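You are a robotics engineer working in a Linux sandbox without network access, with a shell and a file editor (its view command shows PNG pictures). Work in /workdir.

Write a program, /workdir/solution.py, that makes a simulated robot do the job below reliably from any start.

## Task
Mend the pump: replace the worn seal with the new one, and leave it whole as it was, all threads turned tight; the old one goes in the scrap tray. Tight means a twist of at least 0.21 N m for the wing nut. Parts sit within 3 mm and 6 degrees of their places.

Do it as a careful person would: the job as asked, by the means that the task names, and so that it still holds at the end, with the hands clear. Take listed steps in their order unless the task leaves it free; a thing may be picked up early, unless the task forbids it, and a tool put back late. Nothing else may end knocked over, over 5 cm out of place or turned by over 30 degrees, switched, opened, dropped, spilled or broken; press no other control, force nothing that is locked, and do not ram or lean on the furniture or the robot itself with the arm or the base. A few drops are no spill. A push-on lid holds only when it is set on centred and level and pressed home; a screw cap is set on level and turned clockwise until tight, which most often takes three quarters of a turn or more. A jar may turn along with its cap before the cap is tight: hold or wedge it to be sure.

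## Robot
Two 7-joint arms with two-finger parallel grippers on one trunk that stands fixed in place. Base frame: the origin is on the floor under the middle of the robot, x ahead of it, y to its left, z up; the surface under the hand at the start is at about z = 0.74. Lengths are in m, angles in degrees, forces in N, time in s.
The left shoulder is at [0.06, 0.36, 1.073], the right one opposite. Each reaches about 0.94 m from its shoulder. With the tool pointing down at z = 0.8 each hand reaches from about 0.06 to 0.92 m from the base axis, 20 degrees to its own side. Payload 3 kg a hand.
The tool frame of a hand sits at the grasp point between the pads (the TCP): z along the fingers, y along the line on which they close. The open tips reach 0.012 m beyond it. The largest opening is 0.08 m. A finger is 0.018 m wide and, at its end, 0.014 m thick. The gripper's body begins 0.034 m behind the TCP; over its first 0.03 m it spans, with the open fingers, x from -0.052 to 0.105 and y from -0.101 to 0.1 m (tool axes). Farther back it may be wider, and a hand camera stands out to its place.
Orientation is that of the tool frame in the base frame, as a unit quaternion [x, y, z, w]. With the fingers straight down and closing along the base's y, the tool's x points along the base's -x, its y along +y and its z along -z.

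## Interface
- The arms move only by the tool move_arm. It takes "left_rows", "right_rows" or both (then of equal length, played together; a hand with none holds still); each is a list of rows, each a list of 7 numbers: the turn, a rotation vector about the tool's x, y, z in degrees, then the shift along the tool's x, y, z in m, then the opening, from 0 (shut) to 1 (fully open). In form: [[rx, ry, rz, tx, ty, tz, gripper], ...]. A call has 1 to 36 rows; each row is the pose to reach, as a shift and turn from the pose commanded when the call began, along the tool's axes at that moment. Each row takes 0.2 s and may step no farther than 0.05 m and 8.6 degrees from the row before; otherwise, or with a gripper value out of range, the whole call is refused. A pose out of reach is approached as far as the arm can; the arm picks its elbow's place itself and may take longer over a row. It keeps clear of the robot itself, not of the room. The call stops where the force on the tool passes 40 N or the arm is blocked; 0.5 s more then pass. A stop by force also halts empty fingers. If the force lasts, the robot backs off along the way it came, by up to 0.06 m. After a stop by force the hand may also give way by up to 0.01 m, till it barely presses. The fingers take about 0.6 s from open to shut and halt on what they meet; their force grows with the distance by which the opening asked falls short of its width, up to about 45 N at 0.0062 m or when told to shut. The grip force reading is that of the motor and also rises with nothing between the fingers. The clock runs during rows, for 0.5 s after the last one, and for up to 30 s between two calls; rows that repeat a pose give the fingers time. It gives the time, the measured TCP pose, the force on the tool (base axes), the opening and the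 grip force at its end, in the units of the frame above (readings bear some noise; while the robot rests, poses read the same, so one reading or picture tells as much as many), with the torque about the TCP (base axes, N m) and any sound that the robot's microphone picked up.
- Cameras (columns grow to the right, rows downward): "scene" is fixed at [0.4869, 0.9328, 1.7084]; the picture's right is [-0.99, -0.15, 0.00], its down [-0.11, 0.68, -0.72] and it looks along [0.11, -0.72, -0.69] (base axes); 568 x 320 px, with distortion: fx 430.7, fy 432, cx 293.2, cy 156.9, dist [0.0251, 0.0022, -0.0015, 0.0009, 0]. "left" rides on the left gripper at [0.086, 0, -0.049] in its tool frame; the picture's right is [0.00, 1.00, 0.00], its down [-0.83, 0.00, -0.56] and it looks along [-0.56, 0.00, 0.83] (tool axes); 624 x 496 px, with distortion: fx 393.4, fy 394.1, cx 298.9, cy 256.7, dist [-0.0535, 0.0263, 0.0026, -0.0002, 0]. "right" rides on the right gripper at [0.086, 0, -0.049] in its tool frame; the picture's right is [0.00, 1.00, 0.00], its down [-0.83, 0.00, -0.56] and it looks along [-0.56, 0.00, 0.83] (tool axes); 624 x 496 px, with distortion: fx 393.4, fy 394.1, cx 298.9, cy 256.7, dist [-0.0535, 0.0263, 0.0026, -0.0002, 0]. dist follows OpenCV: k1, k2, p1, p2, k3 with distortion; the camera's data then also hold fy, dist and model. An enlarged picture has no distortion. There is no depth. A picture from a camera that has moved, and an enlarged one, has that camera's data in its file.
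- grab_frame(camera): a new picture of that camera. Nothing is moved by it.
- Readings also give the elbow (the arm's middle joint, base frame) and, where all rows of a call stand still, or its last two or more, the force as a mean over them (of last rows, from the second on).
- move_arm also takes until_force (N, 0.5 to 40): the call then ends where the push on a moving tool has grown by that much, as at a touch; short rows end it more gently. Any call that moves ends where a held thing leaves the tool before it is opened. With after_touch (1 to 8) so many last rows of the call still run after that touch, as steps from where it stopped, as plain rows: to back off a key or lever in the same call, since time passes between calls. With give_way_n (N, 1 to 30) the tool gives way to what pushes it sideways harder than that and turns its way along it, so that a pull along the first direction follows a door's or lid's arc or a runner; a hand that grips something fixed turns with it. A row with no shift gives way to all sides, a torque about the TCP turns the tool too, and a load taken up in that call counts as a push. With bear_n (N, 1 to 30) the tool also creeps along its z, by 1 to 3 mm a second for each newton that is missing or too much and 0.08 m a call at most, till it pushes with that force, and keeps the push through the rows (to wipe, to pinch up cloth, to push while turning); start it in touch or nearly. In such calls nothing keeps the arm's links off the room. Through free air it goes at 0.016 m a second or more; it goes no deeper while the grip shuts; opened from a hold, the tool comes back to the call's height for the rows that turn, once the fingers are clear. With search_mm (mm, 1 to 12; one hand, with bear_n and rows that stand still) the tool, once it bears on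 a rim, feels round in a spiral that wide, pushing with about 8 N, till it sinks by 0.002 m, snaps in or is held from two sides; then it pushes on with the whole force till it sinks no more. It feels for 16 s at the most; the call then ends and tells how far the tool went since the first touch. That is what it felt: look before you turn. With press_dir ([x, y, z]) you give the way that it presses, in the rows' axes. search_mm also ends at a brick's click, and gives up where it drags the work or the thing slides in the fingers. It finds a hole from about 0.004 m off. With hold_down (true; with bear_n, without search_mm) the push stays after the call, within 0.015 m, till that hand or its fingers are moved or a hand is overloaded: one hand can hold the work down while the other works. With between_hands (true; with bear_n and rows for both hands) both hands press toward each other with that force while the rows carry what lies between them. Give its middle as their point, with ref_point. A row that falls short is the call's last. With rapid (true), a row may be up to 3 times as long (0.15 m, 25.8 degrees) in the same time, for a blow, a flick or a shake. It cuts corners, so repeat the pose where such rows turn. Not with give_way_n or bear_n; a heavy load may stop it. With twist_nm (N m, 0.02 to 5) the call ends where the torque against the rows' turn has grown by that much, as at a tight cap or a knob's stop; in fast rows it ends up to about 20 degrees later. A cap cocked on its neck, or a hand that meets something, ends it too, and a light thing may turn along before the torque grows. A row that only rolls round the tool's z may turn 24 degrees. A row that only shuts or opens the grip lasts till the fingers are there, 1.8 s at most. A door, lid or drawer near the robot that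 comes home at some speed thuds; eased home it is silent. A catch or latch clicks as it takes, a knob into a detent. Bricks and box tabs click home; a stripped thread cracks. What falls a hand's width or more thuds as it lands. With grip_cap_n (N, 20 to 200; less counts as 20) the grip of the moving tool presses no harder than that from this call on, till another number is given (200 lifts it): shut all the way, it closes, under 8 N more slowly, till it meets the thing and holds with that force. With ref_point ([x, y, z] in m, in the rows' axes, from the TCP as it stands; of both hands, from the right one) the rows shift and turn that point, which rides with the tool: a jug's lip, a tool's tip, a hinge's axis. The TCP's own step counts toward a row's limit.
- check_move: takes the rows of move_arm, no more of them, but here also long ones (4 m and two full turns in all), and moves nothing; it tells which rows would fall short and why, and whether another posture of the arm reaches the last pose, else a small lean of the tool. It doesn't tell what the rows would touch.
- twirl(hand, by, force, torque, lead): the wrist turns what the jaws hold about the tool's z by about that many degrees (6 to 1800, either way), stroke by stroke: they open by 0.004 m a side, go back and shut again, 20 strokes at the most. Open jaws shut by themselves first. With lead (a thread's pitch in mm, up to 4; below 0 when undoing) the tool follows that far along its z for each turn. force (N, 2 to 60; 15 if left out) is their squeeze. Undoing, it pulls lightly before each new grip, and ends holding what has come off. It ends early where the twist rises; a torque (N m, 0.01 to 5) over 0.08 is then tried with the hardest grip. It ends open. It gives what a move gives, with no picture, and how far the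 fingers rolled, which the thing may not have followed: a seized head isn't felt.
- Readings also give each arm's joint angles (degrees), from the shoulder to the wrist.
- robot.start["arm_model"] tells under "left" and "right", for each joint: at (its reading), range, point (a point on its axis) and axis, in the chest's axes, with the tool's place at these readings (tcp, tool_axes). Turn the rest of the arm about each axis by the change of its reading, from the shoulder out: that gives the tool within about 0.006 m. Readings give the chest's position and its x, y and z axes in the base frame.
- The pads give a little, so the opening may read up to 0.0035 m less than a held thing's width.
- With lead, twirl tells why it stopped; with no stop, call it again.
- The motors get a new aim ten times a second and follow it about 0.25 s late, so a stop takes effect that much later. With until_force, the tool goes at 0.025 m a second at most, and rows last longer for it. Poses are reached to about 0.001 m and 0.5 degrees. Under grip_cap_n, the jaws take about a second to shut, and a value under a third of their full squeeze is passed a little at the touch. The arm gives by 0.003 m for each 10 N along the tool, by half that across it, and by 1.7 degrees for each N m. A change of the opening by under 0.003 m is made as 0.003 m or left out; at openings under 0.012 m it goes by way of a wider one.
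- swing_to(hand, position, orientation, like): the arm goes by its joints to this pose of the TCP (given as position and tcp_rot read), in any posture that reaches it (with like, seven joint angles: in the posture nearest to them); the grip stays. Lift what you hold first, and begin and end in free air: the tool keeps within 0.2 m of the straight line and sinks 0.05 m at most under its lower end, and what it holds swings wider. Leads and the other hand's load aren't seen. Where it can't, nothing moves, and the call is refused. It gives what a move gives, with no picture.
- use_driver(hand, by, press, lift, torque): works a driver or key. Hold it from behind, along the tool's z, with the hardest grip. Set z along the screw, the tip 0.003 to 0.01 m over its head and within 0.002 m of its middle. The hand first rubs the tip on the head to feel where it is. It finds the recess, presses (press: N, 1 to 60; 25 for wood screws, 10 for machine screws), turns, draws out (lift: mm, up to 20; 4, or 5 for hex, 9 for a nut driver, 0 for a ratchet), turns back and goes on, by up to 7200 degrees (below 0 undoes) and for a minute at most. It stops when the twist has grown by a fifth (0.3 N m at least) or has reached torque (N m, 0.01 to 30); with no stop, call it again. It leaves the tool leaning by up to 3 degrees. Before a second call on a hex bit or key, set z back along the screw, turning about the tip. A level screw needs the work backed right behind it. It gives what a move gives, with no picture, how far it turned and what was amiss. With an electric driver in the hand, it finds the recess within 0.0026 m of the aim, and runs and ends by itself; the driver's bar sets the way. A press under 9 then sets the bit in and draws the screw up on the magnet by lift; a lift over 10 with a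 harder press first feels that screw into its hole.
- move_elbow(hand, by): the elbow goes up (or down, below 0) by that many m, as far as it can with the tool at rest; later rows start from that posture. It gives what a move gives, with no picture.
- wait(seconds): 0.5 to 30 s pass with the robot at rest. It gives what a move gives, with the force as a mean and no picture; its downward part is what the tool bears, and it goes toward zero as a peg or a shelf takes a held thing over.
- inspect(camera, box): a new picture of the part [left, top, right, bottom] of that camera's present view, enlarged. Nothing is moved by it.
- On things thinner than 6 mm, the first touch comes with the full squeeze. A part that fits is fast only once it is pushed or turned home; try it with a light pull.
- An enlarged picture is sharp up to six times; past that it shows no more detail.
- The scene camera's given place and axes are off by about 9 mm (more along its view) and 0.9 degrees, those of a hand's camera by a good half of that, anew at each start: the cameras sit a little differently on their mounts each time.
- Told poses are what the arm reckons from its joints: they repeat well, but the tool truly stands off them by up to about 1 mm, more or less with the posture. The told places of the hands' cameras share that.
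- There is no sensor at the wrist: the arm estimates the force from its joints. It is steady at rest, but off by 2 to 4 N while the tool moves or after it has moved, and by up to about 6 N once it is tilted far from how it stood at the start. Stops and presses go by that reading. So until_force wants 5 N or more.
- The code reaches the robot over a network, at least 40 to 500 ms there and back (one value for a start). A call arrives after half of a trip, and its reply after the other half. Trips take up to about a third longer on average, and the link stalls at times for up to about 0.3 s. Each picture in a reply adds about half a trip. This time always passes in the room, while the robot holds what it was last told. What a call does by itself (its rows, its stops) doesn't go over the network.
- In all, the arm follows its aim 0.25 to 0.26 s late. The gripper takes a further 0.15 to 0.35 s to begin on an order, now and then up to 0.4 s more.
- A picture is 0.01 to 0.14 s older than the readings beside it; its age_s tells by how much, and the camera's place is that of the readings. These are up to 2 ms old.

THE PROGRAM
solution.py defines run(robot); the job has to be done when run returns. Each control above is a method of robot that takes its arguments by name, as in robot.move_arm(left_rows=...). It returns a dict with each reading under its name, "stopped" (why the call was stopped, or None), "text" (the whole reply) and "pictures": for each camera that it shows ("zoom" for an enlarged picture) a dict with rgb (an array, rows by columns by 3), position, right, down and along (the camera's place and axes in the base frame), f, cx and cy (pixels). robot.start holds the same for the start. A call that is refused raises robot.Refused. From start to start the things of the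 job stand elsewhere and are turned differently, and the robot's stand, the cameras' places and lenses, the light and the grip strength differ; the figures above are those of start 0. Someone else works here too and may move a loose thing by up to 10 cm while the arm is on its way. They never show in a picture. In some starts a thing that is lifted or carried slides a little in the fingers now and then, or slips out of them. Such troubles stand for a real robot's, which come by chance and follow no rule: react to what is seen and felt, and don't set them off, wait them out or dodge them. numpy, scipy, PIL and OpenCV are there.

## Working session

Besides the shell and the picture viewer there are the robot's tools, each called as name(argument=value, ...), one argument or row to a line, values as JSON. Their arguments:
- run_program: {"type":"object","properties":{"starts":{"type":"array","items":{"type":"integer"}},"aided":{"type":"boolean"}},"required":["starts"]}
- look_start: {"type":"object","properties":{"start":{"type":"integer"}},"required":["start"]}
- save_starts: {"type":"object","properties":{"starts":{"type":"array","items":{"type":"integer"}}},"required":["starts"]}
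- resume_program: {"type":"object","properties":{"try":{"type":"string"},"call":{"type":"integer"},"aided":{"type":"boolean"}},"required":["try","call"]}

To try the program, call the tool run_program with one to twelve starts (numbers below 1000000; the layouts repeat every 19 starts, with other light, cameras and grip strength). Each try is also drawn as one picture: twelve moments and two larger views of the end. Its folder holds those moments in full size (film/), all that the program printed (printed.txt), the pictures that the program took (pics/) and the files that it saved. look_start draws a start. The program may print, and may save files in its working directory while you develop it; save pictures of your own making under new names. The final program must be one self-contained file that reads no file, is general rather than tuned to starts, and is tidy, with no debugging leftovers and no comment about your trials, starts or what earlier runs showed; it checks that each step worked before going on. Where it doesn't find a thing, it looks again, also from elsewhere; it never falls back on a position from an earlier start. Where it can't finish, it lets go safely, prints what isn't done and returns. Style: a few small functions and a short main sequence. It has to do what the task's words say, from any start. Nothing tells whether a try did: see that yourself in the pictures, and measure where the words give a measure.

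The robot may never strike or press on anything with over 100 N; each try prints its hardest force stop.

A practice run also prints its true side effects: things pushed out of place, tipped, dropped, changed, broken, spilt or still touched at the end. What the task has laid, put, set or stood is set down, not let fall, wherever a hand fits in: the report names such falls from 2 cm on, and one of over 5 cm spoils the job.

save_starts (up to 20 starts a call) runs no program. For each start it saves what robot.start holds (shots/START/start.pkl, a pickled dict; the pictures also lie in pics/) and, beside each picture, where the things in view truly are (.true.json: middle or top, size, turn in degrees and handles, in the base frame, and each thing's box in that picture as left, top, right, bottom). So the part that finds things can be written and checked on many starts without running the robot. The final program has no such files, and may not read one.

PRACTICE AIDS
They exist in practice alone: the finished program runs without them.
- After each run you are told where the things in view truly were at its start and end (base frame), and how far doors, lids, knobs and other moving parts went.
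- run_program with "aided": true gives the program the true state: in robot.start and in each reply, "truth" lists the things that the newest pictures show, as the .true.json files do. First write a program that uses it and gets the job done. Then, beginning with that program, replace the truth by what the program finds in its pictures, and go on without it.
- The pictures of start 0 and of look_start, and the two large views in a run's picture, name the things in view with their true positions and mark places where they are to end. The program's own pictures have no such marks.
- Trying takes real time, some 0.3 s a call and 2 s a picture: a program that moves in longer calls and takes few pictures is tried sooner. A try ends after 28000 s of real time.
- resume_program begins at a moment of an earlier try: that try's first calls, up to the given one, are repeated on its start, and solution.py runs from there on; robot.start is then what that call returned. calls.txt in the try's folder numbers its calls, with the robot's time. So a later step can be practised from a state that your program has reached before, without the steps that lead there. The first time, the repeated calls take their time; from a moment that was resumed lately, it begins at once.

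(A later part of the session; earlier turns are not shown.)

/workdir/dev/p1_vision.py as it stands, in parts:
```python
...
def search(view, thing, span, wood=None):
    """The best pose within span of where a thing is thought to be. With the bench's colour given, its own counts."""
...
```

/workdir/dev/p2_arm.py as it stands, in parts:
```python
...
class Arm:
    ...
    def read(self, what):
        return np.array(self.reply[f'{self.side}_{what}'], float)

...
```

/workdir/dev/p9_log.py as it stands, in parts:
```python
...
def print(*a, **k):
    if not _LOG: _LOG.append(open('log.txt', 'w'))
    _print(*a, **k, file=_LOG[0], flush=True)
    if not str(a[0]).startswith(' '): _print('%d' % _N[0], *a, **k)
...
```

run_program(
  starts=[436,437,441,445,446,447,448,449],
  aided=true,
)

```text
start 436: the program ran to its end; ended at 3107 s after 1860 calls; force stops 0; side effects: none; picture: runs/050_start436/film.png
truly, at the start (base frame, m): new seal middle [0.712, 0.161, 0.747], turned -147.0 degrees; three eared casing middle [0.626, 0.11, 0.823], turned -90.0 degrees; impeller retainer middle [0.625, 0.11, 0.828], turned -90.0 degrees; wing nut middle [0.676, 0.11, 0.826], turned -90.0 degrees; wing nut middle [0.603, 0.156, 0.826], turned -90.0 degrees; wing nut middle [0.603, 0.064, 0.826], turned -90.0 degrees; scrap top [0.6, -0.091, 0.744], turned 92.0 degrees; scrap tray middle [0.6, -0.091, 0.751], turned 92.0 degrees
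truly, at the end (base frame, m): new seal middle [0.625, 0.11, 0.796], turned -81.0 degrees; three eared casing middle [0.626, 0.11, 0.823], turned -90.0 degrees; impeller retainer middle [0.625, 0.11, 0.828], turned -143.0 degrees; wing nut middle [0.676, 0.11, 0.826], turned -35.0 degrees; wing nut middle [0.603, 0.156, 0.826], turned -138.0 degrees; wing nut middle [0.603, 0.064, 0.826], turned 23.0 degrees; worn seal middle [0.603, -0.09, 0.751], turned -106.0 degrees; scrap top [0.6, -0.091, 0.744], turned 92.0 degrees
180
1087 found retainer [463. 209. 747.] tilt 179 in 13 calls TRUE [0.463, 0.209, 0.746] yaw 42.0 tilt 180
1114 found retainer [461. 211. 747.] tilt 179 in 15 calls TRUE [0.461, 0.212, 0.746] yaw 60.0 tilt 180
1140 found retainer [461. 214. 747.] tilt 180 in 12 calls TRUE [0.461, 0.214, 0.746] yaw 77.0 tilt 180
1165 found retainer [464. 211. 746.] tilt 179 in 13 calls 
1165 Trying again: the retainer cannot be taken as needed
1182 found retainer [464. 211. 746.] tilt 179 in 17 calls 
1209 found retainer [464. 212. 746.] tilt 180 in 15 calls TRUE [0.464, 0.212, 0.746] yaw 142.0 tilt 180
1237 found retainer [463. 211. 747.] tilt 179 in 17 calls TRUE [0.463, 0.211, 0.746] yaw 154.0 tilt 180
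1263 found retainer [457. 210. 747.] tilt 180 in 12 calls TRUE [0.457, 0.21, 0.746] yaw 168.0 tilt 180
1287 found retainer [464. 207. 746.] tilt 179 in 12 calls TRUE [0.464, 0.207, 0.746] yaw 168.0 tilt 180
1312 found retainer [457. 210. 747.] tilt 179 in 14 calls 
1338 found retainer [461. 211. 747.] tilt 179 in 12 calls TRUE [0.462, 0.211, 0.746] yaw 176.0 tilt 180
1363 found retainer [458. 211. 747.] tilt 180 in 13 calls 
1390 found retainer [463. 204. 746.] tilt 179 in 15 calls TRUE [0.463, 0.205, 0.746] yaw -144.0 tilt 180
1390 Trying again: the retainer cannot be taken as needed
1406 found retainer [463. 205. 746.] tilt 180 in 16 calls TRUE [0.463, 0.205, 0.746] yaw -144.0 tilt 180
1432 found retainer [462. 210. 747.] tilt 179 in 14 calls 
1460 found retainer [466. 210. 746.] tilt 179 in 16 calls TRUE [0.465, 0.21, 0.746] yaw -104.0 tilt 180
1473 Trying again: the retainer left the fingers
1490 found retainer [511. 199. 748.] tilt 88 in 17 calls TRUE [0.51, 0.199, 0.749] yaw -109.0 tilt 86
1518 found retainer [463. 211. 749.] tilt 90 in 14 calls TRUE [0.463, 0.21, 0.749] yaw -91.0 tilt 90
1546 found retainer [442. 214. 747.] tilt 0 in 14 calls TRUE [0.442, 0.214, 0.747] yaw -138.0 tilt 0
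1699 inject wing nut 1 at row 9 of 19 [0.572 0.155 0.85 ] 
1702 Trying again: the wing nut 1 left the fingers
1732 found wing nut 1 [536. 153. 749.] tilt 0 in 30 calls TRUE [0.535, 0.153, 0.748] yaw -143.0 tilt 0
1741 Trying again: the fingers missed the wing nut 1
1770 found wing nut 1 [536. 153. 749.] tilt 0 in 29 calls TRUE [0.535, 0.153, 0.748] yaw -143.0 tilt 0
1779 Trying again: the wing nut 1 sits askew in the fingers
1803 found wing nut 1 [445. 149. 749.] tilt 0 in 19 calls TRUE [0.445, 0.149, 0.748] yaw -175.0 tilt 0
1858 The pump is mended and the worn seal is in the tray.

start 437: the program ran to its end; ended at 2409 s after 1692 calls; force stops 0; side effects: none; picture: runs/050_start437/film.png
truly, at the start (base frame, m): new seal middle [0.571, -0.064, 0.747], turned 117.0 degrees; three eared casing middle [0.676, 0.16, 0.823], turned -90.0 degrees; wing nut middle [0.726, 0.16, 0.826], turned -90.0 degrees; wing nut middle [0.653, 0.206, 0.826], turned -90.0 degrees; wing nut middle [0.653, 0.114, 0.826], turned -90.0 degrees; scrap top [0.723, 0.007, 0.744], turned -88.0 degrees; scrap tray middle [0.723, 0.007, 0.751], turned -88.0 degrees
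truly, at the end (base frame, m): new seal middle [0.571, -0.064, 0.747], turned 117.0 degrees; vaned impeller middle [0.662, 0.172, 0.821], turned -111.0 degrees; three eared casing middle [0.397, -0.08, 0.771], turned -92.0 degrees; impeller retainer middle [0.583, 0.34, 0.749], turned -90.0 degrees; wing nut middle [0.656, 0.339, 0.748], turned -20.0 degrees; wing nut middle [0.552, 0.202, 0.748], turned 16.0 degrees; wing nut middle [0.495, 0.119, 0.748], turned -20.0 degrees; worn seal middle [0.675, 0.16, 0.796], turned -98.0 degrees; scrap top [0.723, 0.007, 0.744], turned -88.0 degrees
57 inject wing nut 1 at row 10 of 19 [0.516 0.2   0.778] 
60 Trying again: the wing nut 1 left the fingers
74 found wing nut 1 [553. 202. 748.] tilt 0 in 14 calls TRUE [0.552, 0.202, 0.748] yaw 16.0 tilt 0
146 inject retainer at row 0 of 14 [0.607 0.167 0.832] 
149 Trying again: the retainer left the fingers
180 found retainer [670. 273. 749.] tilt 92 in 31 calls TRUE [0.67, 0.274, 0.749] yaw 178.0 tilt 90
203 found retainer [583. 340. 749.] tilt 90 in 12 calls TRUE [0.583, 0.34, 0.749] yaw -90.0 tilt 90
217 inject impeller at row 1 of 17 [0.6   0.227 0.841] 
220 Trying again: the impeller left the fingers
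725 found impeller [733. 179. 857.] tilt 134 in 505 calls 
727 Trying again: the impeller is not where it was
1690 Stopped because the impeller is nowhere to be seen. Not done: remove impeller; scrap worn seal; slide_on new seal; slide_on impeller; press_on retainer; slide_on casing; screw_on wing nut 3; screw_on wing nut 2; screw_on wing nut 1

start 441: the program ran to its end; ended at 1601 s after 705 calls; force stops 1, the hardest at 41 N; side effects: none; picture: runs/050_start441/film.png
truly, at the start (base frame, m): new seal middle [0.691, -0.028, 0.747], turned 32.0 degrees; three eared casing middle [0.676, 0.16, 0.823], turned -90.0 degrees; impeller retainer middle [0.675, 0.16, 0.828], turned -90.0 degrees; wing nut middle [0.726, 0.16, 0.826], turned -90.0 degrees; wing nut middle [0.653, 0.206, 0.826], turned -90.0 degrees; wing nut middle [0.653, 0.114, 0.826], turned -90.0 degrees; scrap top [0.548, 0.119, 0.744], turned 92.0 degrees; scrap tray middle [0.548, 0.119, 0.751], turned 92.0 degrees
truly, at the end (base frame, m): new seal middle [0.675, 0.16, 0.796], turned 27.0 degrees; three eared casing middle [0.676, 0.16, 0.823], turned -90.0 degrees; impeller retainer middle [0.675, 0.16, 0.83], turned -93.0 degrees; wing nut middle [0.726, 0.16, 0.826], turned -35.0 degrees; wing nut middle [0.653, 0.206, 0.826], turned 41.0 degrees; wing nut middle [0.653, 0.114, 0.826], turned 27.0 degrees; worn seal middle [0.549, 0.116, 0.751], turned -91.0 degrees; scrap top [0.548, 0.119, 0.744], turned 92.0 degrees
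83 inject wing nut 2 at row 5 of 18 [0.601 0.042 0.782] 
86 Trying again: the wing nut 2 left the fingers
125 found wing nut 2 [622.  69. 749.] tilt 0 in 39 calls TRUE [0.621, 0.069, 0.748] yaw 38.0 tilt 0
133 Trying again: the fingers missed the wing nut 2
166 found wing nut 2 [622.  69. 749.] tilt 0 in 33 calls TRUE [0.621, 0.069, 0.748] yaw 38.0 tilt 0
176 inject wing nut 2 at row 4 of 29 [0.588 0.036 0.782] 
179 Trying again: the wing nut 2 left the fingers
251 found wing nut 2 [610.  26. 747.] tilt 89 in 72 calls TRUE [0.61, 0.027, 0.746] yaw 16.0 tilt 90
279 found wing nut 2 [495.  -1. 749.] tilt 0 in 17 calls TRUE [0.495, 0.0, 0.748] yaw 70.0 tilt 0
315 inject casing at row 8 of 19 [0.551 0.325 0.815] 
318 Trying again: the casing left the fingers
335 found casing [595. 275. 771.] tilt 0 in 17 calls TRUE [0.594, 0.275, 0.771] yaw -93.0 tilt 0
382 inject worn seal at row 6 of 11 [0.549 0.116 0.778] 
385 Trying again: the worn seal left the fingers
419 found worn seal [550. 116. 751.] tilt 1 in 34 calls TRUE [0.549, 0.116, 0.751] yaw -91.0 tilt 0
443 inject impeller at row 0 of 16 [0.523 0.16  0.791] 
446 Trying again: the impeller left the fingers
479 found impeller [436. 159. 749.] tilt 0 in 33 calls TRUE [0.436, 0.16, 0.749] yaw -92.0 tilt 0
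703 The pump is mended and the worn seal is in the tray.

start 445: the program ran to its end; ended at 3781 s after 1806 calls; force stops 0; side effects: none; picture: runs/050_start445/film.png
truly, at the start (base frame, m): new seal middle [0.677, -0.128, 0.747], turned 56.0 degrees; three eared casing middle [0.726, 0.01, 0.823], turned -90.0 degrees; wing nut middle [0.776, 0.01, 0.826], turned -90.0 degrees; wing nut middle [0.703, 0.056, 0.826], turned -90.0 degrees; wing nut middle [0.703, -0.036, 0.826], turned -90.0 degrees; scrap top [0.785, -0.24, 0.744], turned -90.0 degrees; scrap tray middle [0.785, -0.24, 0.751], turned -90.0 degrees
truly, at the end (base frame, m): new seal middle [0.725, 0.009, 0.796], turned -42.0 degrees; three eared casing middle [0.726, 0.01, 0.823], turned -90.0 degrees; wing nut middle [0.776, 0.01, 0.826], turned 130.0 degrees; wing nut middle [0.703, 0.056, 0.826], turned -134.0 degrees; wing nut middle [0.703, -0.036, 0.826], turned 25.0 degrees; worn seal middle [0.786, -0.24, 0.751], turned -46.0 degrees; scrap top [0.785, -0.24, 0.744], turned -90.0 degrees
57 inject wing nut 1 at row 3 of 19 [0.629 0.051 0.83 ] thud
60 Trying again: the wing nut 1 left the fingers
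86 found wing nut 1 [665.  50. 755.] tilt 1 in 26 calls TRUE [0.665, 0.052, 0.754] yaw 56.0 tilt 0
148 Trying again: the wing nut 3 left the fingers
169 found wing nut 3 [714. 167. 748.] tilt 0 in 21 calls TRUE [0.715, 0.168, 0.748] yaw -17.0 tilt 0
189 inject retainer at row 5 of 15 [ 0.605 -0.058  0.78 ] 
192 Trying again: the retainer left the fingers
213 found retainer [594. -37. 746.] tilt 0 in 21 calls TRUE [0.595, -0.035, 0.747] yaw -67.0 tilt 0
236 inject worn seal at row 3 of 16 [0.615 0.009 0.782] 
239 Trying again: the worn seal left the fingers
444 found worn seal [471.  13. 747.] tilt 0 in 205 calls TRUE [0.471, 0.013, 0.747] yaw -38.0 tilt 0
472 Trying again: the new seal left the fingers
679 found new seal [ 886. -162.  747.] tilt 0 in 207 calls TRUE [0.887, -0.161, 0.747] yaw -80.0 tilt 180
702 inject new seal at row 2 of 15 [ 0.658 -0.09   0.827] 
705 Trying again: the new seal left the fingers
737 found new seal [ 623. -145.  747.] tilt 0 in 32 calls TRUE [0.624, -0.144, 0.747] yaw -49.0 tilt 180
756 Trying again: the impeller is not where it was
772 found impeller [ 443. -196.  749.] tilt 0 in 16 calls TRUE [0.443, -0.196, 0.749] yaw -96.0 tilt 0
797 inject retainer at row 7 of 13 [0.725 0.009 0.855] 
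800 Trying again: the retainer left the fingers
1050 found retainer [567. -37. 749.] tilt 85 in 250 calls TRUE [0.567, -0.036, 0.749] yaw 83.0 tilt 86
1070 found retainer [505. -72. 746.] tilt 0 in 9 calls TRUE [0.505, -0.071, 0.747] yaw -11.0 tilt 0
1079 Trying again: the retainer sits askew in the fingers
1096 found retainer [544. -91. 746.] tilt 0 in 12 calls TRUE [0.545, -0.09, 0.747] yaw 2.0 tilt 0
1105 Trying again: the retainer sits askew in the fingers
1130 found retainer [545. -92. 746.] tilt 0 in 20 calls TRUE [0.546, -0.091, 0.747] yaw 1.0 tilt 0
1295 inject wing nut 1 at row 17 of 28 [0.678 0.054 0.852] 
1298 Trying again: the wing nut 1 left the fingers
1725 found wing nut 1 [652.  81. 748.] tilt 162 in 427 calls TRUE [0.652, 0.082, 0.748] yaw -168.0 tilt 160
1755 found wing nut 1 [536.  83. 748.] tilt 0 in 18 calls TRUE [0.536, 0.084, 0.748] yaw -158.0 tilt 0
1804 The pump is mended and the worn seal is in the tray.

start 446: the program ran to its end; ended at 2094 s after 772 calls; force stops 0; side effects: none; picture: runs/050_start446/film.png
truly, at the start (base frame, m): new seal middle [0.667, 0.271, 0.747], turned -58.0 degrees; three eared casing middle [0.626, 0.11, 0.823], turned -90.0 degrees; impeller retainer middle [0.625, 0.11, 0.828], turned -90.0 degrees; wing nut middle [0.676, 0.11, 0.826], turned -90.0 degrees; wing nut middle [0.603, 0.156, 0.826], turned -90.0 degrees; wing nut middle [0.603, 0.064, 0.826], turned -90.0 degrees; scrap top [0.613, -0.048, 0.744], turned 125.0 degrees; scrap tray middle [0.613, -0.048, 0.751], turned 125.0 degrees; leaflet middle [0.888, -0.016, 0.873], turned -93.0 degrees
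truly, at the end (base frame, m): new seal middle [0.667, 0.271, 0.747], turned -58.0 degrees; vaned impeller middle [0.625, 0.11, 0.812], turned -91.0 degrees; three eared casing middle [0.598, 0.115, 0.836], turned -90.0 degrees; impeller retainer middle [0.625, 0.11, 0.828], turned -90.0 degrees; wing nut middle [0.525, 0.29, 0.748], turned -43.0 degrees; wing nut middle [0.483, 0.153, 0.748], turned 5.0 degrees; wing nut middle [0.446, 0.071, 0.748], turned -20.0 degrees; worn seal middle [0.625, 0.11, 0.796], turned -90.0 degrees; scrap top [0.613, -0.048, 0.744], turned 125.0 degrees
57 inject wing nut 1 at row 12 of 19 [0.445 0.151 0.779] 
60 Trying again: the wing nut 1 left the fingers
72 found wing nut 1 [483. 154. 748.] tilt 0 in 12 calls TRUE [0.483, 0.153, 0.748] yaw 5.0 tilt 0
120 inject wing nut 3 at row 6 of 15 [0.612 0.27  0.804] thud
123 Trying again: the wing nut 3 left the fingers
143 found wing nut 3 [629. 223. 748.] tilt 0 in 20 calls TRUE [0.629, 0.223, 0.748] yaw -12.0 tilt 0
163 inject casing at row 1 of 20 [0.551 0.049 0.888] 
166 Trying again: the casing left the fingers
770 Stopped because the casing is nowhere to be seen. Not done: remove casing; remove retainer; remove impeller; scrap worn seal; slide_on new seal; slide_on impeller; press_on retainer; slide_on casing; screw_on wing nut 3; screw_on wing nut 2; screw_on wing nut 1

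start 447: the program ran to its end; ended at 1278 s after 586 calls; force stops 0; side effects: none; picture: runs/050_start447/film.png
truly, at the start (base frame, m): new seal middle [0.543, -0.045, 0.747], turned 39.0 degrees; three eared casing middle [0.726, 0.06, 0.823], turned -90.0 degrees; impeller retainer middle [0.725, 0.06, 0.828], turned -90.0 degrees; wing nut middle [0.776, 0.06, 0.826], turned -90.0 degrees; wing nut middle [0.703, 0.106, 0.826], turned -90.0 degrees; wing nut middle [0.703, 0.014, 0.826], turned -90.0 degrees; scrap top [0.749, -0.166, 0.744], turned 164.0 degrees; scrap tray middle [0.749, -0.166, 0.751], turned 164.0 degrees
truly, at the end (base frame, m): new seal middle [0.725, 0.06, 0.796], turned 90.0 degrees; three eared casing middle [0.726, 0.06, 0.823], turned -90.0 degrees; impeller retainer middle [0.725, 0.06, 0.828], turned 4.0 degrees; wing nut middle [0.776, 0.06, 0.826], turned -33.0 degrees; wing nut middle [0.703, 0.106, 0.826], turned 39.0 degrees; wing nut middle [0.703, 0.014, 0.826], turned 23.0 degrees; worn seal middle [0.751, -0.17, 0.751], turned -94.0 degrees; scrap top [0.749, -0.166, 0.744], turned 164.0 degrees
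133 inject retainer at row 2 of 17 [0.638 0.06  0.807] 
136 Trying again: the retainer left the fingers
163 found retainer [624.  66. 750.] tilt 85 in 27 calls TRUE [0.624, 0.066, 0.749] yaw -111.0 tilt 86
189 found retainer [486.  25. 747.] tilt 89 in 14 calls TRUE [0.486, 0.024, 0.749] yaw -9.0 tilt 90
233 Trying again: the new seal is not where it was
250 found new seal [483. -13. 747.] tilt 0 in 17 calls TRUE [0.483, -0.013, 0.747] yaw 39.0 tilt 0
274 inject impeller at row 2 of 16 [ 0.668 -0.054  0.825] 
277 Trying again: the impeller left the fingers
315 found impeller [ 641. -109.  749.] tilt 0 in 38 calls TRUE [0.641, -0.11, 0.749] yaw -92.0 tilt 0
351 found retainer [499. -18. 747.] tilt 0 in 9 calls TRUE [0.498, -0.018, 0.747] yaw 1.0 tilt 0
359 inject retainer at row 6 of 17 [0.664 0.039 0.833] 
362 Trying again: the retainer left the fingers
392 found retainer [613.  22. 747.] tilt 0 in 30 calls TRUE [0.613, 0.022, 0.747] yaw 8.0 tilt 0
584 The pump is mended and the worn seal is in the tray.

start 448: the program ran to its end; ended at 1940 s after 894 calls; force stops 0; side effects: none; picture: runs/050_start448/film.png
truly, at the start (base frame, m): new seal middle [0.657, 0.157, 0.747], turned 103.0 degrees; three eared casing middle [0.726, 0.01, 0.823], turned -90.0 degrees; impeller retainer middle [0.725, 0.01, 0.828], turned -90.0 degrees; wing nut middle [0.776, 0.01, 0.826], turned -90.0 degrees; wing nut middle [0.703, 0.056, 0.826], turned -90.0 degrees; wing nut middle [0.703, -0.036, 0.826], turned -90.0 degrees; scrap top [0.601, -0.11, 0.744], turned -14.0 degrees; scrap tray middle [0.601, -0.11, 0.751], turned -14.0 degrees
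truly, at the end (base frame, m): new seal middle [0.725, 0.009, 0.796], turned 86.0 degrees; three eared casing middle [0.726, 0.01, 0.823], turned -90.0 degrees; impeller retainer middle [0.725, 0.01, 0.828], turned 85.0 degrees; wing nut middle [0.776, 0.01, 0.826], turned -29.0 degrees; wing nut middle [0.703, 0.056, 0.826], turned -128.0 degrees; wing nut middle [0.703, -0.036, 0.826], turned 36.0 degrees; worn seal middle [0.601, -0.111, 0.751], turned -88.0 degrees; scrap top [0.601, -0.11, 0.744], turned -14.0 degrees
57 inject wing nut 1 at row 0 of 19 [0.661 0.055 0.85 ] 
60 Trying again: the wing nut 1 left the fingers
91 found wing nut 1 [704.  56. 832.] tilt 0 in 31 calls TRUE [0.703, 0.056, 0.832] yaw 45.0 tilt 0
102 inject wing nut 1 at row 0 of 19 [0.661 0.055 0.851] 
105 Trying again: the wing nut 1 left the fingers
143 found wing nut 1 [550.  43. 746.] tilt 91 in 38 calls TRUE [0.55, 0.042, 0.746] yaw -110.0 tilt 90
169 found wing nut 1 [523.  32. 748.] tilt 0 in 15 calls TRUE [0.523, 0.031, 0.748] yaw -110.0 tilt 0
229 inject casing at row 1 of 20 [0.661 0.111 0.887] 
232 Trying again: the casing left the fingers
311 found casing [721.  33. 845.] tilt 8 in 79 calls TRUE [0.721, 0.033, 0.845] yaw -90.0 tilt 8
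331 inject retainer at row 1 of 16 [ 0.648 -0.004  0.818] thud
334 Trying again: the retainer left the fingers
369 found retainer [546.  73. 746.] tilt 177 in 35 calls 
393 found retainer [496.  75. 747.] tilt 179 in 12 calls TRUE [0.496, 0.074, 0.746] yaw 31.0 tilt 180
429 inject new seal at row 8 of 14 [0.725 0.01  0.858] 
432 Trying again: the new seal left the fingers
545 found new seal [704.  57. 799.] tilt 1 in 113 calls TRUE [0.704, 0.056, 0.799] yaw 95.0 tilt 0
553 inject new seal at row 2 of 18 [0.625 0.    0.804] 
556 Trying again: the new seal left the fingers
587 found new seal [661.  28. 752.] tilt 1 in 31 calls TRUE [0.662, 0.027, 0.753] yaw 103.0 tilt 0
623 inject impeller at row 5 of 18 [ 0.631 -0.004  0.823] 
626 Trying again: the impeller left the fingers
665 found impeller [559. -12. 749.] tilt 0 in 39 calls TRUE [0.559, -0.013, 0.749] yaw -92.0 tilt 0
689 inject retainer at row 9 of 15 [0.481 0.07  0.775] 
692 Trying again: the retainer left the fingers
707 found retainer [541.  68. 746.] tilt 0 in 15 calls TRUE [0.541, 0.067, 0.747] yaw 151.0 tilt 0
892 The pump is mended and the worn seal is in the tray.

start 449: the program ran to its end; ended at 1442 s after 701 calls; force stops 0; side effects: none; picture: runs/050_start449/film.png
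truly, at the start (base frame, m): new seal middle [0.655, -0.117, 0.747], turned -174.0 degrees; three eared casing middle [0.676, 0.01, 0.823], turned -90.0 degrees; wing nut middle [0.726, 0.01, 0.826], turned -90.0 degrees; wing nut middle [0.653, 0.056, 0.826], turned -90.0 degrees; wing nut middle [0.653, -0.036, 0.826], turned -90.0 degrees; scrap top [0.735, -0.24, 0.744], turned -90.0 degrees; scrap tray middle [0.735, -0.24, 0.751], turned -90.0 degrees
truly, at the end (base frame, m): new seal middle [0.675, 0.01, 0.796], turned -134.0 degrees; three eared casing middle [0.677, 0.01, 0.823], turned -90.0 degrees; wing nut middle [0.726, 0.01, 0.826], turned -48.0 degrees; wing nut middle [0.653, 0.056, 0.826], turned 36.0 degrees; wing nut middle [0.653, -0.036, 0.826], turned 26.0 degrees; worn seal middle [0.738, -0.238, 0.751], turned -123.0 degrees; scrap top [0.735, -0.24, 0.744], turned -90.0 degrees
83 inject wing nut 2 at row 3 of 17 [ 0.58  -0.032  0.793] thud
86 Trying again: the wing nut 2 left the fingers
115 found wing nut 2 [609. -31. 754.] tilt 0 in 29 calls TRUE [0.609, -0.032, 0.754] yaw 42.0 tilt 0
161 inject casing at row 13 of 19 [0.494 0.25  0.807] 
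164 Trying again: the casing left the fingers
172 found casing [534. 206. 770.] tilt 0 in 8 calls TRUE [0.534, 0.206, 0.771] yaw -106.0 tilt 0
207 inject worn seal at row 7 of 16 [0.478 0.011 0.78 ] 
210 Trying again: the worn seal left the fingers
225 found worn seal [582.   6. 746.] tilt 0 in 15 calls TRUE [0.582, 0.006, 0.747] yaw -81.0 tilt 0
234 inject worn seal at row 3 of 17 [ 0.659 -0.115  0.803] 
237 Trying again: the worn seal left the fingers
268 found worn seal [612. -42. 752.] tilt 1 in 31 calls TRUE [0.612, -0.042, 0.753] yaw -81.0 tilt 0
322 inject retainer at row 5 of 15 [ 0.625 -0.017  0.842] 
325 Trying again: the retainer left the fingers
355 found retainer [563. -45. 745.] tilt 0 in 30 calls TRUE [0.563, -0.046, 0.747] yaw -90.0 tilt 0
363 inject retainer at row 5 of 12 [0.675 0.011 0.854] 
366 Trying again: the retainer left the fingers
393 found retainer [589.  -9. 747.] tilt 179 in 27 calls TRUE [0.59, -0.01, 0.746] yaw -135.0 tilt 180
421 found retainer [431.  11. 749.] tilt 86 in 16 calls TRUE [0.431, 0.01, 0.749] yaw 94.0 tilt 86
452 found retainer [435.  11. 745.] tilt 0 in 20 calls TRUE [0.434, 0.01, 0.747] yaw 95.0 tilt 0
499 inject wing nut 3 at row 5 of 14 [0.71  0.05  0.858] 
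502 Trying again: the wing nut 3 left the fingers
532 found wing nut 3 [694.  98. 747.] tilt 0 in 30 calls TRUE [0.694, 0.097, 0.748] yaw -9.0 tilt 0
699 The pump is mended and the worn seal is in the tray.
```

```bash
cd /workdir/runs; grep -n -E "press_on|retainer" 050_start441/log.txt | tail -32 | cut -c1-330; grep -n "passed its limit" 050_start441/log.txt | cut -c1-520
```

```text
247:    349 spot retainer span 0.008 agree 0.73 [0.6759 0.1599 0.8221] yaw -0.1 tilt 0 moved [0.3 0.2 0. ] TRUE [0.675, 0.16, 0.828] yaw -90.0 tilt 0
257:    359 spot retainer span 0.008 agree 0.79 [ 0.5748 -0.0205  0.7401] yaw -0.2 tilt 0 moved [-0.9 -0.   0. ] TRUE [0.574, -0.02, 0.747] yaw -89.0 tilt 0
348:    495 grasp retainer [ 0.5748 -0.0205  0.7401] yaw -0.2 tilt 0 left [  0.5748  -0.0205   0.7546  -0.      -0.     -15.2059] opening 0.0270
350:    497 spot retainer span 0.008 agree 0.81 [ 0.5744 -0.0207  0.7401] yaw -0.2 tilt 0 moved [-0.4 -0.2  0. ] TRUE [0.574, -0.02, 0.747] yaw -89.0 tilt 0
357:    504 held retainer agree 0.54 [ 0.     -0.0001  0.0143] yaw 165.0 tilt 180 TRUE [0.675, 0.159, 0.848] yaw -94.0 tilt 0
361:  507 1152s l lower<press_on n8 [0.6761 0.1595 0.8421] [  0.    0.2 -19.8] F [-1.5, 0.1, 0.8] Tz 0.37 gap 0.0168  stopped in row 8 (left hand): the force on the tool changed by as much as was asked; the commanded pose now li
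362:  508 1153s l lower<press_on n3 [0.676  0.1595 0.842 ] [  0.    0.2 -19.8] F [-1.2, 0.0, 0.3] Tz 0.45 gap 0.0168  stopped in row 3 (left hand): the force on the tool changed by as much as was asked; the commanded pose now li
363:  509 1155s l press_on<persist n7 [0.6762 0.1597 0.8364] [ -0.   -0.1 -19.8] F [-5.9, 0.8, 12.1] Tz 0.29 gap 0.0165  
364:  510 1156s l press_on<persist n2 [0.6761 0.1595 0.8364] [  0.1  -0.1 -19.8] F [-5.2, 1.9, 13.0] Tz 0.29 gap 0.0165  
365:  511 1157s l press_on<persist n2 [0.6762 0.1595 0.8364] [  0.1  -0.1 -19.8] F [-9.7, 3.1, 17.8] Tz 0.28 gap 0.0165  
366:  512 1158s l press_on<persist n2 [0.6762 0.1595 0.8364] [  0.1  -0.1 -19.8] F [-10.6, 3.5, 20.0] Tz 0.29 gap 0.0165  
367:  513 1159s l press_on<persist n2 [0.6761 0.1595 0.8363] [  0.2  -0.3 -19.8] F [-12.3, 4.3, 24.0] Tz 0.31 gap 0.0165  
368:  514 1160s l press_on<persist n2 [0.6761 0.1595 0.8363] [  0.2  -0.3 -19.8] F [-13.2, 4.7, 25.8] Tz 0.28 gap 0.0165  
369:  515 1161s l press_on<persist n2 [0.6762 0.1595 0.836 ] [  0.2  -0.3 -19.8] F [-14.4, 5.2, 29.4] Tz 0.27 gap 0.0165  
370:  516 1162s l press_on<persist n2 [0.6763 0.1595 0.8356] [  0.   -0.5 -19.8] F [-12.5, 5.5, 31.0] Tz 0.27 gap 0.0165  
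371:  517 1164s l press_on<persist n2 [0.6763 0.1595 0.8356] [  0.   -0.5 -19.8] F [-13.5, 5.8, 33.1] Tz 0.27 gap 0.0165  
372:  518 1165s l press_on<persist n2 [0.6768 0.1598 0.8368] [  0.   -0.6 -19.8] F [-6.4, 1.1, 4.1] Tz 0.27 gap 0.0165  stopped in row 2 (left hand): the force on the tool passed its limit at 41 N (the readings are from after the 
373:  519 1166s l comes_along<press_on n2 [0.6765 0.1598 0.8386] [ -0.   -0.1 -19.9] F [-0.9, 0.1, -1.1] Tz 0.23 gap 0.0165  
374:  520 1167s l press_on<persist n2 [0.6764 0.1598 0.8369] [ -0.   -0.2 -19.9] F [-3.8, 1.6, 4.4] Tz 0.4 gap 0.0165  
377:    523 spot retainer span 0.004 agree 0.67 [0.6761 0.1598 0.8221] yaw -4.9 tilt 0 moved [0.6 0.2 0. ] TRUE [0.675, 0.16, 0.83] yaw -93.0 tilt 0
372:  518 1165s l press_on<persist n2 [0.6768 0.1598 0.8368] [  0.   -0.6 -19.8] F [-6.4, 1.1, 4.1] Tz 0.27 gap 0.0165  stopped in row 2 (left hand): the force on the tool passed its limit at 41 N (the readings are from after the 
```

```bash
cd /workdir/runs; grep -E "grasp retainer|lower<set_down|grip<take|found retainer" 050_start436/log.txt | tail -100 | head -34 | cut -c1-200; echo; grep -E "grasp retainer|lower<set_down|found retainer" 050_start449/log.txt | tail -12 | cut -c1-200
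```

```text
    983 grasp retainer [0.4633 0.2067 0.7523] yaw -65.5 tilt 179 left [ 0.4633  0.2068  0.7565  3.801  39.819  -5.4528] opening 0.0272
  989 1675s l grip<take n2 [0.4635 0.2067 0.7564] [ 4.1 39.7 -5.5] F [-1.2, 1.2, -0.4] Tz 0.04 gap 0.0168  
  992 1682s l lower<set_down n8 [0.4417 0.2097 0.7574] [  0.  -11.7   0.1] F [0.0, 0.7, 0.5] Tz 0.01 gap 0.0168  stopped in row 8 (left hand): the force on the tool changed by as much as was asked; th
  993 1683s l lower<set_down n2 [0.4417 0.2097 0.7574] [  0.  -11.7   0.1] F [-0.7, 1.2, 3.1] Tz 0.01 gap 0.0168  
found retainer [455. 210. 747.] tilt 179 in 13 calls TRUE [0.455, 0.209, 0.746] yaw 14.0 tilt 180
    1008 grasp retainer [0.4554 0.2096 0.7532] yaw -69.2 tilt 179 left [  0.4555   0.2096   0.7575  16.3909  36.4875 -24.1905] opening 0.0271
  1014 1712s l grip<take n2 [0.4554 0.2098 0.7577] [ 16.4  36.7 -24.3] F [-0.4, 0.7, -0.2] Tz -0.01 gap 0.0168  
  1017 1719s l lower<set_down n8 [0.4415 0.2096 0.7575] [  0.1 -11.9  -0.1] F [-1.2, 0.5, 3.5] Tz 0.15 gap 0.0168  
found retainer [460. 209. 747.] tilt 179 in 16 calls 
    1035 grasp retainer [0.4597 0.2091 0.7534] yaw -56.8 tilt 179 left [  0.4597   0.2092   0.7577   8.1576  39.1593 -11.7675] opening 0.0272
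  1044 1757s l grip<take n2 [0.4596 0.2093 0.7579] [  8.4  39.  -12. ] F [-0.6, 0.2, 0.2] Tz -0.09 gap 0.0171  
  1047 1764s l lower<set_down n8 [0.4416 0.2098 0.7582] [ -0.2 -12.1  -0.1] F [-0.7, 0.6, -0.1] Tz -0.01 gap 0.0171  stopped in row 8 (left hand): the force on the tool changed by as much as was asked
  1048 1765s l lower<set_down n2 [0.4416 0.2098 0.7582] [ -0.2 -12.1  -0.1] F [-1.2, 1.0, 2.5] Tz 0.0 gap 0.0171  
found retainer [465. 209. 747.] tilt 180 in 13 calls TRUE [0.465, 0.209, 0.746] yaw 40.0 tilt 180
    1063 grasp retainer [0.4653 0.2092 0.7531] yaw -54.8 tilt 180 left [ 0.4653  0.2092  0.7574  6.8389 39.411  -9.8444] opening 0.0270
  1069 1794s l grip<take n2 [0.4656 0.2096 0.7576] [ 6.9 39.4 -9.9] F [-0.5, 0.1, -0.1] Tz 0.07 gap 0.0171  
  1072 1800s l lower<set_down n8 [0.4418 0.2099 0.7578] [  0.  -12.1   0. ] F [-0.3, 0.9, 4.4] Tz -0.02 gap 0.0171  
found retainer [463. 209. 747.] tilt 179 in 13 calls TRUE [0.463, 0.209, 0.746] yaw 42.0 tilt 180
    1087 grasp retainer [0.4633 0.2092 0.7532] yaw -55.0 tilt 179 left [  0.4634   0.2092   0.7575   6.9585  39.3901 -10.0182] opening 0.0271
  1093 1828s l grip<take n2 [0.4635 0.209  0.7575] [  7.   39.3 -10.3] F [-0.9, -0.2, 0.1] Tz 0.07 gap 0.0168  
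  1096 1835s l lower<set_down n8 [0.4413 0.2096 0.7578] [ -0.2 -11.9   0. ] F [0.5, 0.4, 0.0] Tz -0.04 gap 0.0171  stopped in row 8 (left hand): the force on the tool changed by as much as was asked; 
  1097 1836s l lower<set_down n2 [0.4413 0.2095 0.7578] [ -0.2 -12.    0.1] F [0.1, 0.7, 2.7] Tz -0.03 gap 0.0171  
found retainer [461. 211. 747.] tilt 179 in 15 calls TRUE [0.461, 0.212, 0.746] yaw 60.0 tilt 180
    1114 grasp retainer [0.4613 0.2114 0.7531] yaw -61.6 tilt 179 left [  0.4612   0.2114   0.7574  11.4358  38.3304 -16.6124] opening 0.0271
  1123 1874s l grip<take n2 [0.4615 0.2115 0.7574] [ 11.6  38.3 -16.5] F [0.5, -0.3, 0.1] Tz 0.07 gap 0.0168  
  1126 1881s l lower<set_down n8 [0.442  0.2094 0.7579] [ -0.  -11.9  -0.2] F [1.2, -0.7, 2.5] Tz 0.08 gap 0.0168  
found retainer [461. 214. 747.] tilt 180 in 12 calls TRUE [0.461, 0.214, 0.746] yaw 77.0 tilt 180
    1140 grasp retainer [0.461  0.2138 0.7534] yaw -63.6 tilt 180 left [  0.461    0.2138   0.7578  22.1272  33.3225 -33.5854] opening 0.0270
  1146 1909s l grip<take n2 [0.4616 0.214  0.7573] [ 22.   33.4 -33.4] F [-1.3, 0.5, 0.4] Tz -0.04 gap 0.0164  
  1149 1917s l lower<set_down n8 [0.4413 0.2102 0.7575] [ -0.2 -11.9  -0.1] F [0.4, -0.9, -0.6] Tz 0.01 gap 0.0164  stopped in row 8 (left hand): the force on the tool changed by as much as was asked;
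  1150 1918s l lower<set_down n2 [0.4413 0.2102 0.7574] [ -0.2 -11.9  -0.1] F [0.2, -0.4, 2.1] Tz 0.02 gap 0.0164  
found retainer [464. 211. 746.] tilt 179 in 13 calls 
found retainer [464. 211. 746.] tilt 179 in 17 calls 
    1182 grasp retainer [0.4639 0.2105 0.753 ] yaw -43.6 tilt 179 left [  0.4639   0.2107   0.7572   9.4004  38.8797 -13.5922] opening 0.0272

found retainer [563. -45. 745.] tilt 0 in 30 calls TRUE [0.563, -0.046, 0.747] yaw -90.0 tilt 0
    355 grasp retainer [ 0.5625 -0.0455  0.7388] yaw -3.2 tilt 0 left [  0.5625  -0.0455   0.7533  -0.      -0.     -18.1772] opening 0.0270
found retainer [589.  -9. 747.] tilt 179 in 27 calls TRUE [0.59, -0.01, 0.746] yaw -135.0 tilt 180
    393 grasp retainer [ 0.5894 -0.0095  0.753 ] yaw -13.8 tilt 179 left [  0.5894  -0.0094   0.7571  -5.9503 -24.2816 -13.7692] opening 0.0271
  402 817s l lower<set_down n8 [0.4314 0.0105 0.7578] [  -0.2  -40.1 -179.9] F [-0.8, 1.8, 0.4] Tz -0.16 gap 0.0163  stopped in row 8 (left hand): the force on the tool changed by as much as was asked
  403 818s l lower<set_down n3 [0.4312 0.0106 0.7578] [  -0.2  -40.1 -179.9] F [0.6, 0.8, -0.1] Tz -0.1 gap 0.0163  stopped in row 3 (left hand): the force on the tool changed by as much as was asked;
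found retainer [431.  11. 749.] tilt 86 in 16 calls TRUE [0.431, 0.01, 0.749] yaw 94.0 tilt 86
    421 grasp retainer [0.4247 0.0105 0.7486] yaw 92.4 tilt 86 left [ 0.4312  0.0108  0.757  -1.8264 39.9583  2.617 ] opening 0.0270
  430 873s l lower<set_down n8 [0.4322 0.0115 0.7544] [ -4.3 -11.1 -19.8] F [1.1, 1.4, 1.8] Tz -0.02 gap 0.0164  
found retainer [435.  11. 745.] tilt 0 in 20 calls TRUE [0.434, 0.01, 0.747] yaw 95.0 tilt 0
    452 grasp retainer [0.4345 0.0107 0.7388] yaw 65.4 tilt 0 left [  0.4345   0.0107   0.7533  -0.      -0.     -24.629 ] opening 0.0270
  541 1064s l lower<set_down n8 [0.595  0.19   0.7545] [ -3.9 -11.2 -19.9] F [0.4, 1.6, 2.5] Tz 0.0 gap 0.0274  
```

```bash
cd /workdir/runs; python3 - <<'E'
import re,glob,numpy as np
for d in sorted(glob.glob('03[7-9]_*')+glob.glob('04[0-9]_*')+glob.glob('05*')):
    try: L=open(d+'/log.txt').read().split('\n')
    except: continue
    P=[l for l in L if re.search(r'l press_on<',l)]
    if not P: continue
    out=[]
    for l in P:
        m=re.search(r'n\d+ \[(.*?)\] \[.*?\] F \[(.*?)\] Tz \S+ gap (\S+) (.*)',l)
        F=np.array(m[2].split(','),float); out.append((float(m[1].split()[2]),F,m[4]))
    k=[i for i,o in enumerate(out) if 'snap' in o[2] or 'click' in o[2]]
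    if k:
        i=k[0]; print(d,'snap at step',i,'Fz before %.0f'%(out[i-1][1][2] if i else 0),'|F| %.0f'%(np.linalg.norm(out[i-1][1]) if i else 0),'z %.4f -> %.4f'%(out[max(i-1,0)][0],out[i][0]),'Fz after %.0f'%out[i][1][2],out[i][2][:40])
    else: print(d,'NO SNAP',[(o[0],round(o[1][2]),o[2][:12]) for o in out][-5:])
E
```

```text
037_start0 snap at step 4 Fz before 23 |F| 25 z 0.8374 -> 0.8358 Fz after 23 snap 
037_start1 snap at step 5 Fz before 23 |F| 25 z 0.8369 -> 0.8354 Fz after 23 snap 
037_start4 snap at step 1 Fz before 14 |F| 15 z 0.8373 -> 0.8362 Fz after 16 snap 
038_start10 snap at step 3 Fz before 20 |F| 22 z 0.8372 -> 0.8362 Fz after 22 snap 
038_start15 snap at step 6 Fz before 28 |F| 29 z 0.8376 -> 0.8364 Fz after 28 snap 
038_start17 snap at step 1 Fz before 11 |F| 11 z 0.8378 -> 0.8371 Fz after 14 snap 
038_start2 snap at step 4 Fz before 24 |F| 25 z 0.8369 -> 0.8365 Fz after 26 snap 
038_start3 snap at step 3 Fz before 20 |F| 22 z 0.8371 -> 0.8362 Fz after 21 snap 
038_start6 snap at step 5 Fz before 28 |F| 29 z 0.8374 -> 0.8362 Fz after 28 snap 
039_start12 snap at step 2 Fz before 15 |F| 15 z 0.8376 -> 0.8367 Fz after 17 snap 
039_start7 snap at step 0 Fz before 0 |F| 0 z 0.8367 -> 0.8367 Fz after 14 snap 
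040_start380 snap at step 3 Fz before 22 |F| 24 z 0.8379 -> 0.8368 Fz after 22 snap 
040_start385 snap at step 4 Fz before 26 |F| 27 z 0.8373 -> 0.8362 Fz after 27 snap 
040_start387 snap at step 2 Fz before 16 |F| 17 z 0.8374 -> 0.8366 Fz after 18 snap 
040_start388 snap at step 3 Fz before 18 |F| 20 z 0.8373 -> 0.8366 Fz after 19 snap 
040_start389 snap at step 3 Fz before 22 |F| 23 z 0.8367 -> 0.8357 Fz after 23 snap 
040_start390 snap at step 8 Fz before 32 |F| 33 z 0.8372 -> 0.8361 Fz after 32 snap 
040_start391 NO SNAP [(0.8399, 18, ' '), (0.8367, 4, ' stopped in '), (0.8368, 3, ' ')]
040_start392 snap at step 5 Fz before 25 |F| 28 z 0.8380 -> 0.8368 Fz after 23 snap 
040_start393 NO SNAP [(0.8355, 30, ' '), (0.8354, 34, ' '), (0.8353, 36, ' '), (0.8353, 8, ' stopped in '), (0.8354, 0, ' ')]
040_start394 snap at step 5 Fz before 29 |F| 29 z 0.8374 -> 0.8360 Fz after 30 snap 
040_start396 snap at step 3 Fz before 21 |F| 23 z 0.8376 -> 0.8364 Fz after 21 snap 
040_start398 snap at step 4 Fz before 23 |F| 23 z 0.8375 -> 0.8364 Fz after 26 snap 
041_start18 snap at step 0 Fz before 0 |F| 0 z 0.8366 -> 0.8366 Fz after 12 snap 
041_start5 snap at step 5 Fz before 28 |F| 30 z 0.8368 -> 0.8354 Fz after 30 snap 
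041_start7 snap at step 1 Fz before 14 |F| 14 z 0.8376 -> 0.8368 Fz after 16 snap 
041_start8 snap at step 6 Fz before 24 |F| 26 z 0.8375 -> 0.8366 Fz after 26 snap 
042_start400 snap at step 3 Fz before 19 |F| 21 z 0.8380 -> 0.8372 Fz after 18 snap 
042_start401 snap at step 4 Fz before 24 |F| 26 z 0.8373 -> 0.8362 Fz after 26 snap 
042_start402 snap at step 2 Fz before 18 |F| 19 z 0.8368 -> 0.8357 Fz after 19 snap 
042_start403 snap at step 3 Fz before 21 |F| 23 z 0.8372 -> 0.8366 Fz after 21 snap 
042_start404 snap at step 4 Fz before 27 |F| 29 z 0.8362 -> 0.8352 Fz after 28 snap 
042_start405 snap at step 0 Fz before 0 |F| 0 z 0.8354 -> 0.8354 Fz after 12 snap 
042_start406 snap at step 5 Fz before 25 |F| 28 z 0.8365 -> 0.8351 Fz after 26 snap 
042_start407 snap at step 3 Fz before 17 |F| 17 z 0.8373 -> 0.8364 Fz after 18 snap 
042_start408 snap at step 4 Fz before 22 |F| 23 z 0.8377 -> 0.8367 Fz after 23 snap 
042_start409 snap at step 2 Fz before 16 |F| 17 z 0.8371 -> 0.8362 Fz after 18 snap 
042_start410 snap at step 4 Fz before 24 |F| 26 z 0.8369 -> 0.8359 Fz after 23 snap 
042_start411 snap at step 6 Fz before 25 |F| 27 z 0.8372 -> 0.8356 Fz after 24 snap 
043_start11 snap at step 4 Fz before 19 |F| 20 z 0.8376 -> 0.8363 Fz after 22 snap 
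043_start414 snap at step 4 Fz before 24 |F| 27 z 0.8382 -> 0.8372 Fz after 24 snap 
043_start7 snap at step 1 Fz before 14 |F| 15 z 0.8375 -> 0.8363 Fz after 17 snap 
043_start8 snap at step 6 Fz before 24 |F| 25 z 0.8369 -> 0.8359 Fz after 26 snap 
045_start12 snap at step 2 Fz before 16 |F| 16 z 0.8375 -> 0.8363 Fz after 18 snap 
047_start420 snap at step 2 Fz before 19 |F| 19 z 0.8375 -> 0.8367 Fz after 22 snap 
047_start421 snap at step 3 Fz before 20 |F| 22 z 0.8374 -> 0.8365 Fz after 20 snap 
047_start422 snap at step 4 Fz before 22 |F| 25 z 0.8374 -> 0.8361 Fz after 23 snap 
047_start423 snap at step 5 Fz before 28 |F| 29 z 0.8372 -> 0.8355 Fz after 28 snap 
047_start424 snap at step 4 Fz before 22 |F| 23 z 0.8375 -> 0.8364 Fz after 25 snap 
047_start425 snap at step 2 Fz before 14 |F| 14 z 0.8374 -> 0.8362 Fz after 17 snap 
047_start426 snap at step 5 Fz before 23 |F| 26 z 0.8371 -> 0.8355 Fz after 23 snap 
047_start427 snap at step 3 Fz before 18 |F| 19 z 0.8370 -> 0.8359 Fz after 22 snap 
047_start428 snap at step 7 Fz before 28 |F| 30 z 0.8375 -> 0.8362 Fz after 28 snap 
047_start429 snap at step 7 Fz before 26 |F| 28 z 0.8374 -> 0.8361 Fz after 27 snap 
047_start430 snap at step 2 Fz before 18 |F| 21 z 0.8378 -> 0.8370 Fz after 18 snap 
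047_start431 snap at step 2 Fz before 17 |F| 19 z 0.8373 -> 0.8362 Fz after 19 snap 
048_start432 snap at step 3 Fz before 21 |F| 22 z 0.8368 -> 0.8358 Fz after 22 snap 
048_start433 snap at step 4 Fz before 20 |F| 23 z 0.8395 -> 0.8384 Fz after 21 snap 
048_start434 snap at step 0 Fz before 0 |F| 0 z 0.8359 -> 0.8359 Fz after 12 snap 
048_start435 snap at step 3 Fz before 17 |F| 18 z 0.8377 -> 0.8366 Fz after 18 snap 
048_start438 snap at step 7 Fz before 28 |F| 30 z 0.8369 -> 0.8355 Fz after 27 snap 
048_start440 snap at step 6 Fz before 30 |F| 32 z 0.8370 -> 0.8361 Fz after 30 snap 
049_start412 snap at step 0 Fz before 0 |F| 0 z 0.8364 -> 0.8364 Fz after 14 snap 
049_start439 snap at step 3 Fz before 22 |F| 23 z 0.8371 -> 0.8361 Fz after 23 snap 
049_start442 snap at step 0 Fz before 0 |F| 0 z 0.8366 -> 0.8366 Fz after 15 snap 
049_start443 snap at step 5 Fz before 25 |F| 26 z 0.8361 -> 0.8352 Fz after 26 snap 
049_start444 snap at step 4 Fz before 22 |F| 25 z 0.8382 -> 0.8370 Fz after 22 snap 
050_start436 snap at step 3 Fz before 21 |F| 22 z 0.8373 -> 0.8364 Fz after 21 snap 
050_start441 NO SNAP [(0.836, 29, ' '), (0.8356, 31, ' '), (0.8356, 33, ' '), (0.8368, 4, ' stopped in '), (0.8369, 4, ' ')]
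050_start445 snap at step 6 Fz before 23 |F| 24 z 0.8374 -> 0.8355 Fz after 23 snap 
050_start447 snap at step 6 Fz before 23 |F| 24 z 0.8372 -> 0.8362 Fz after 26 snap 
050_start448 snap at step 2 Fz before 14 |F| 15 z 0.8375 -> 0.8367 Fz after 17 snap 
050_start449 snap at step 5 Fz before 21 |F| 22 z 0.8357 -> 0.8345 Fz after 23 snap 
```

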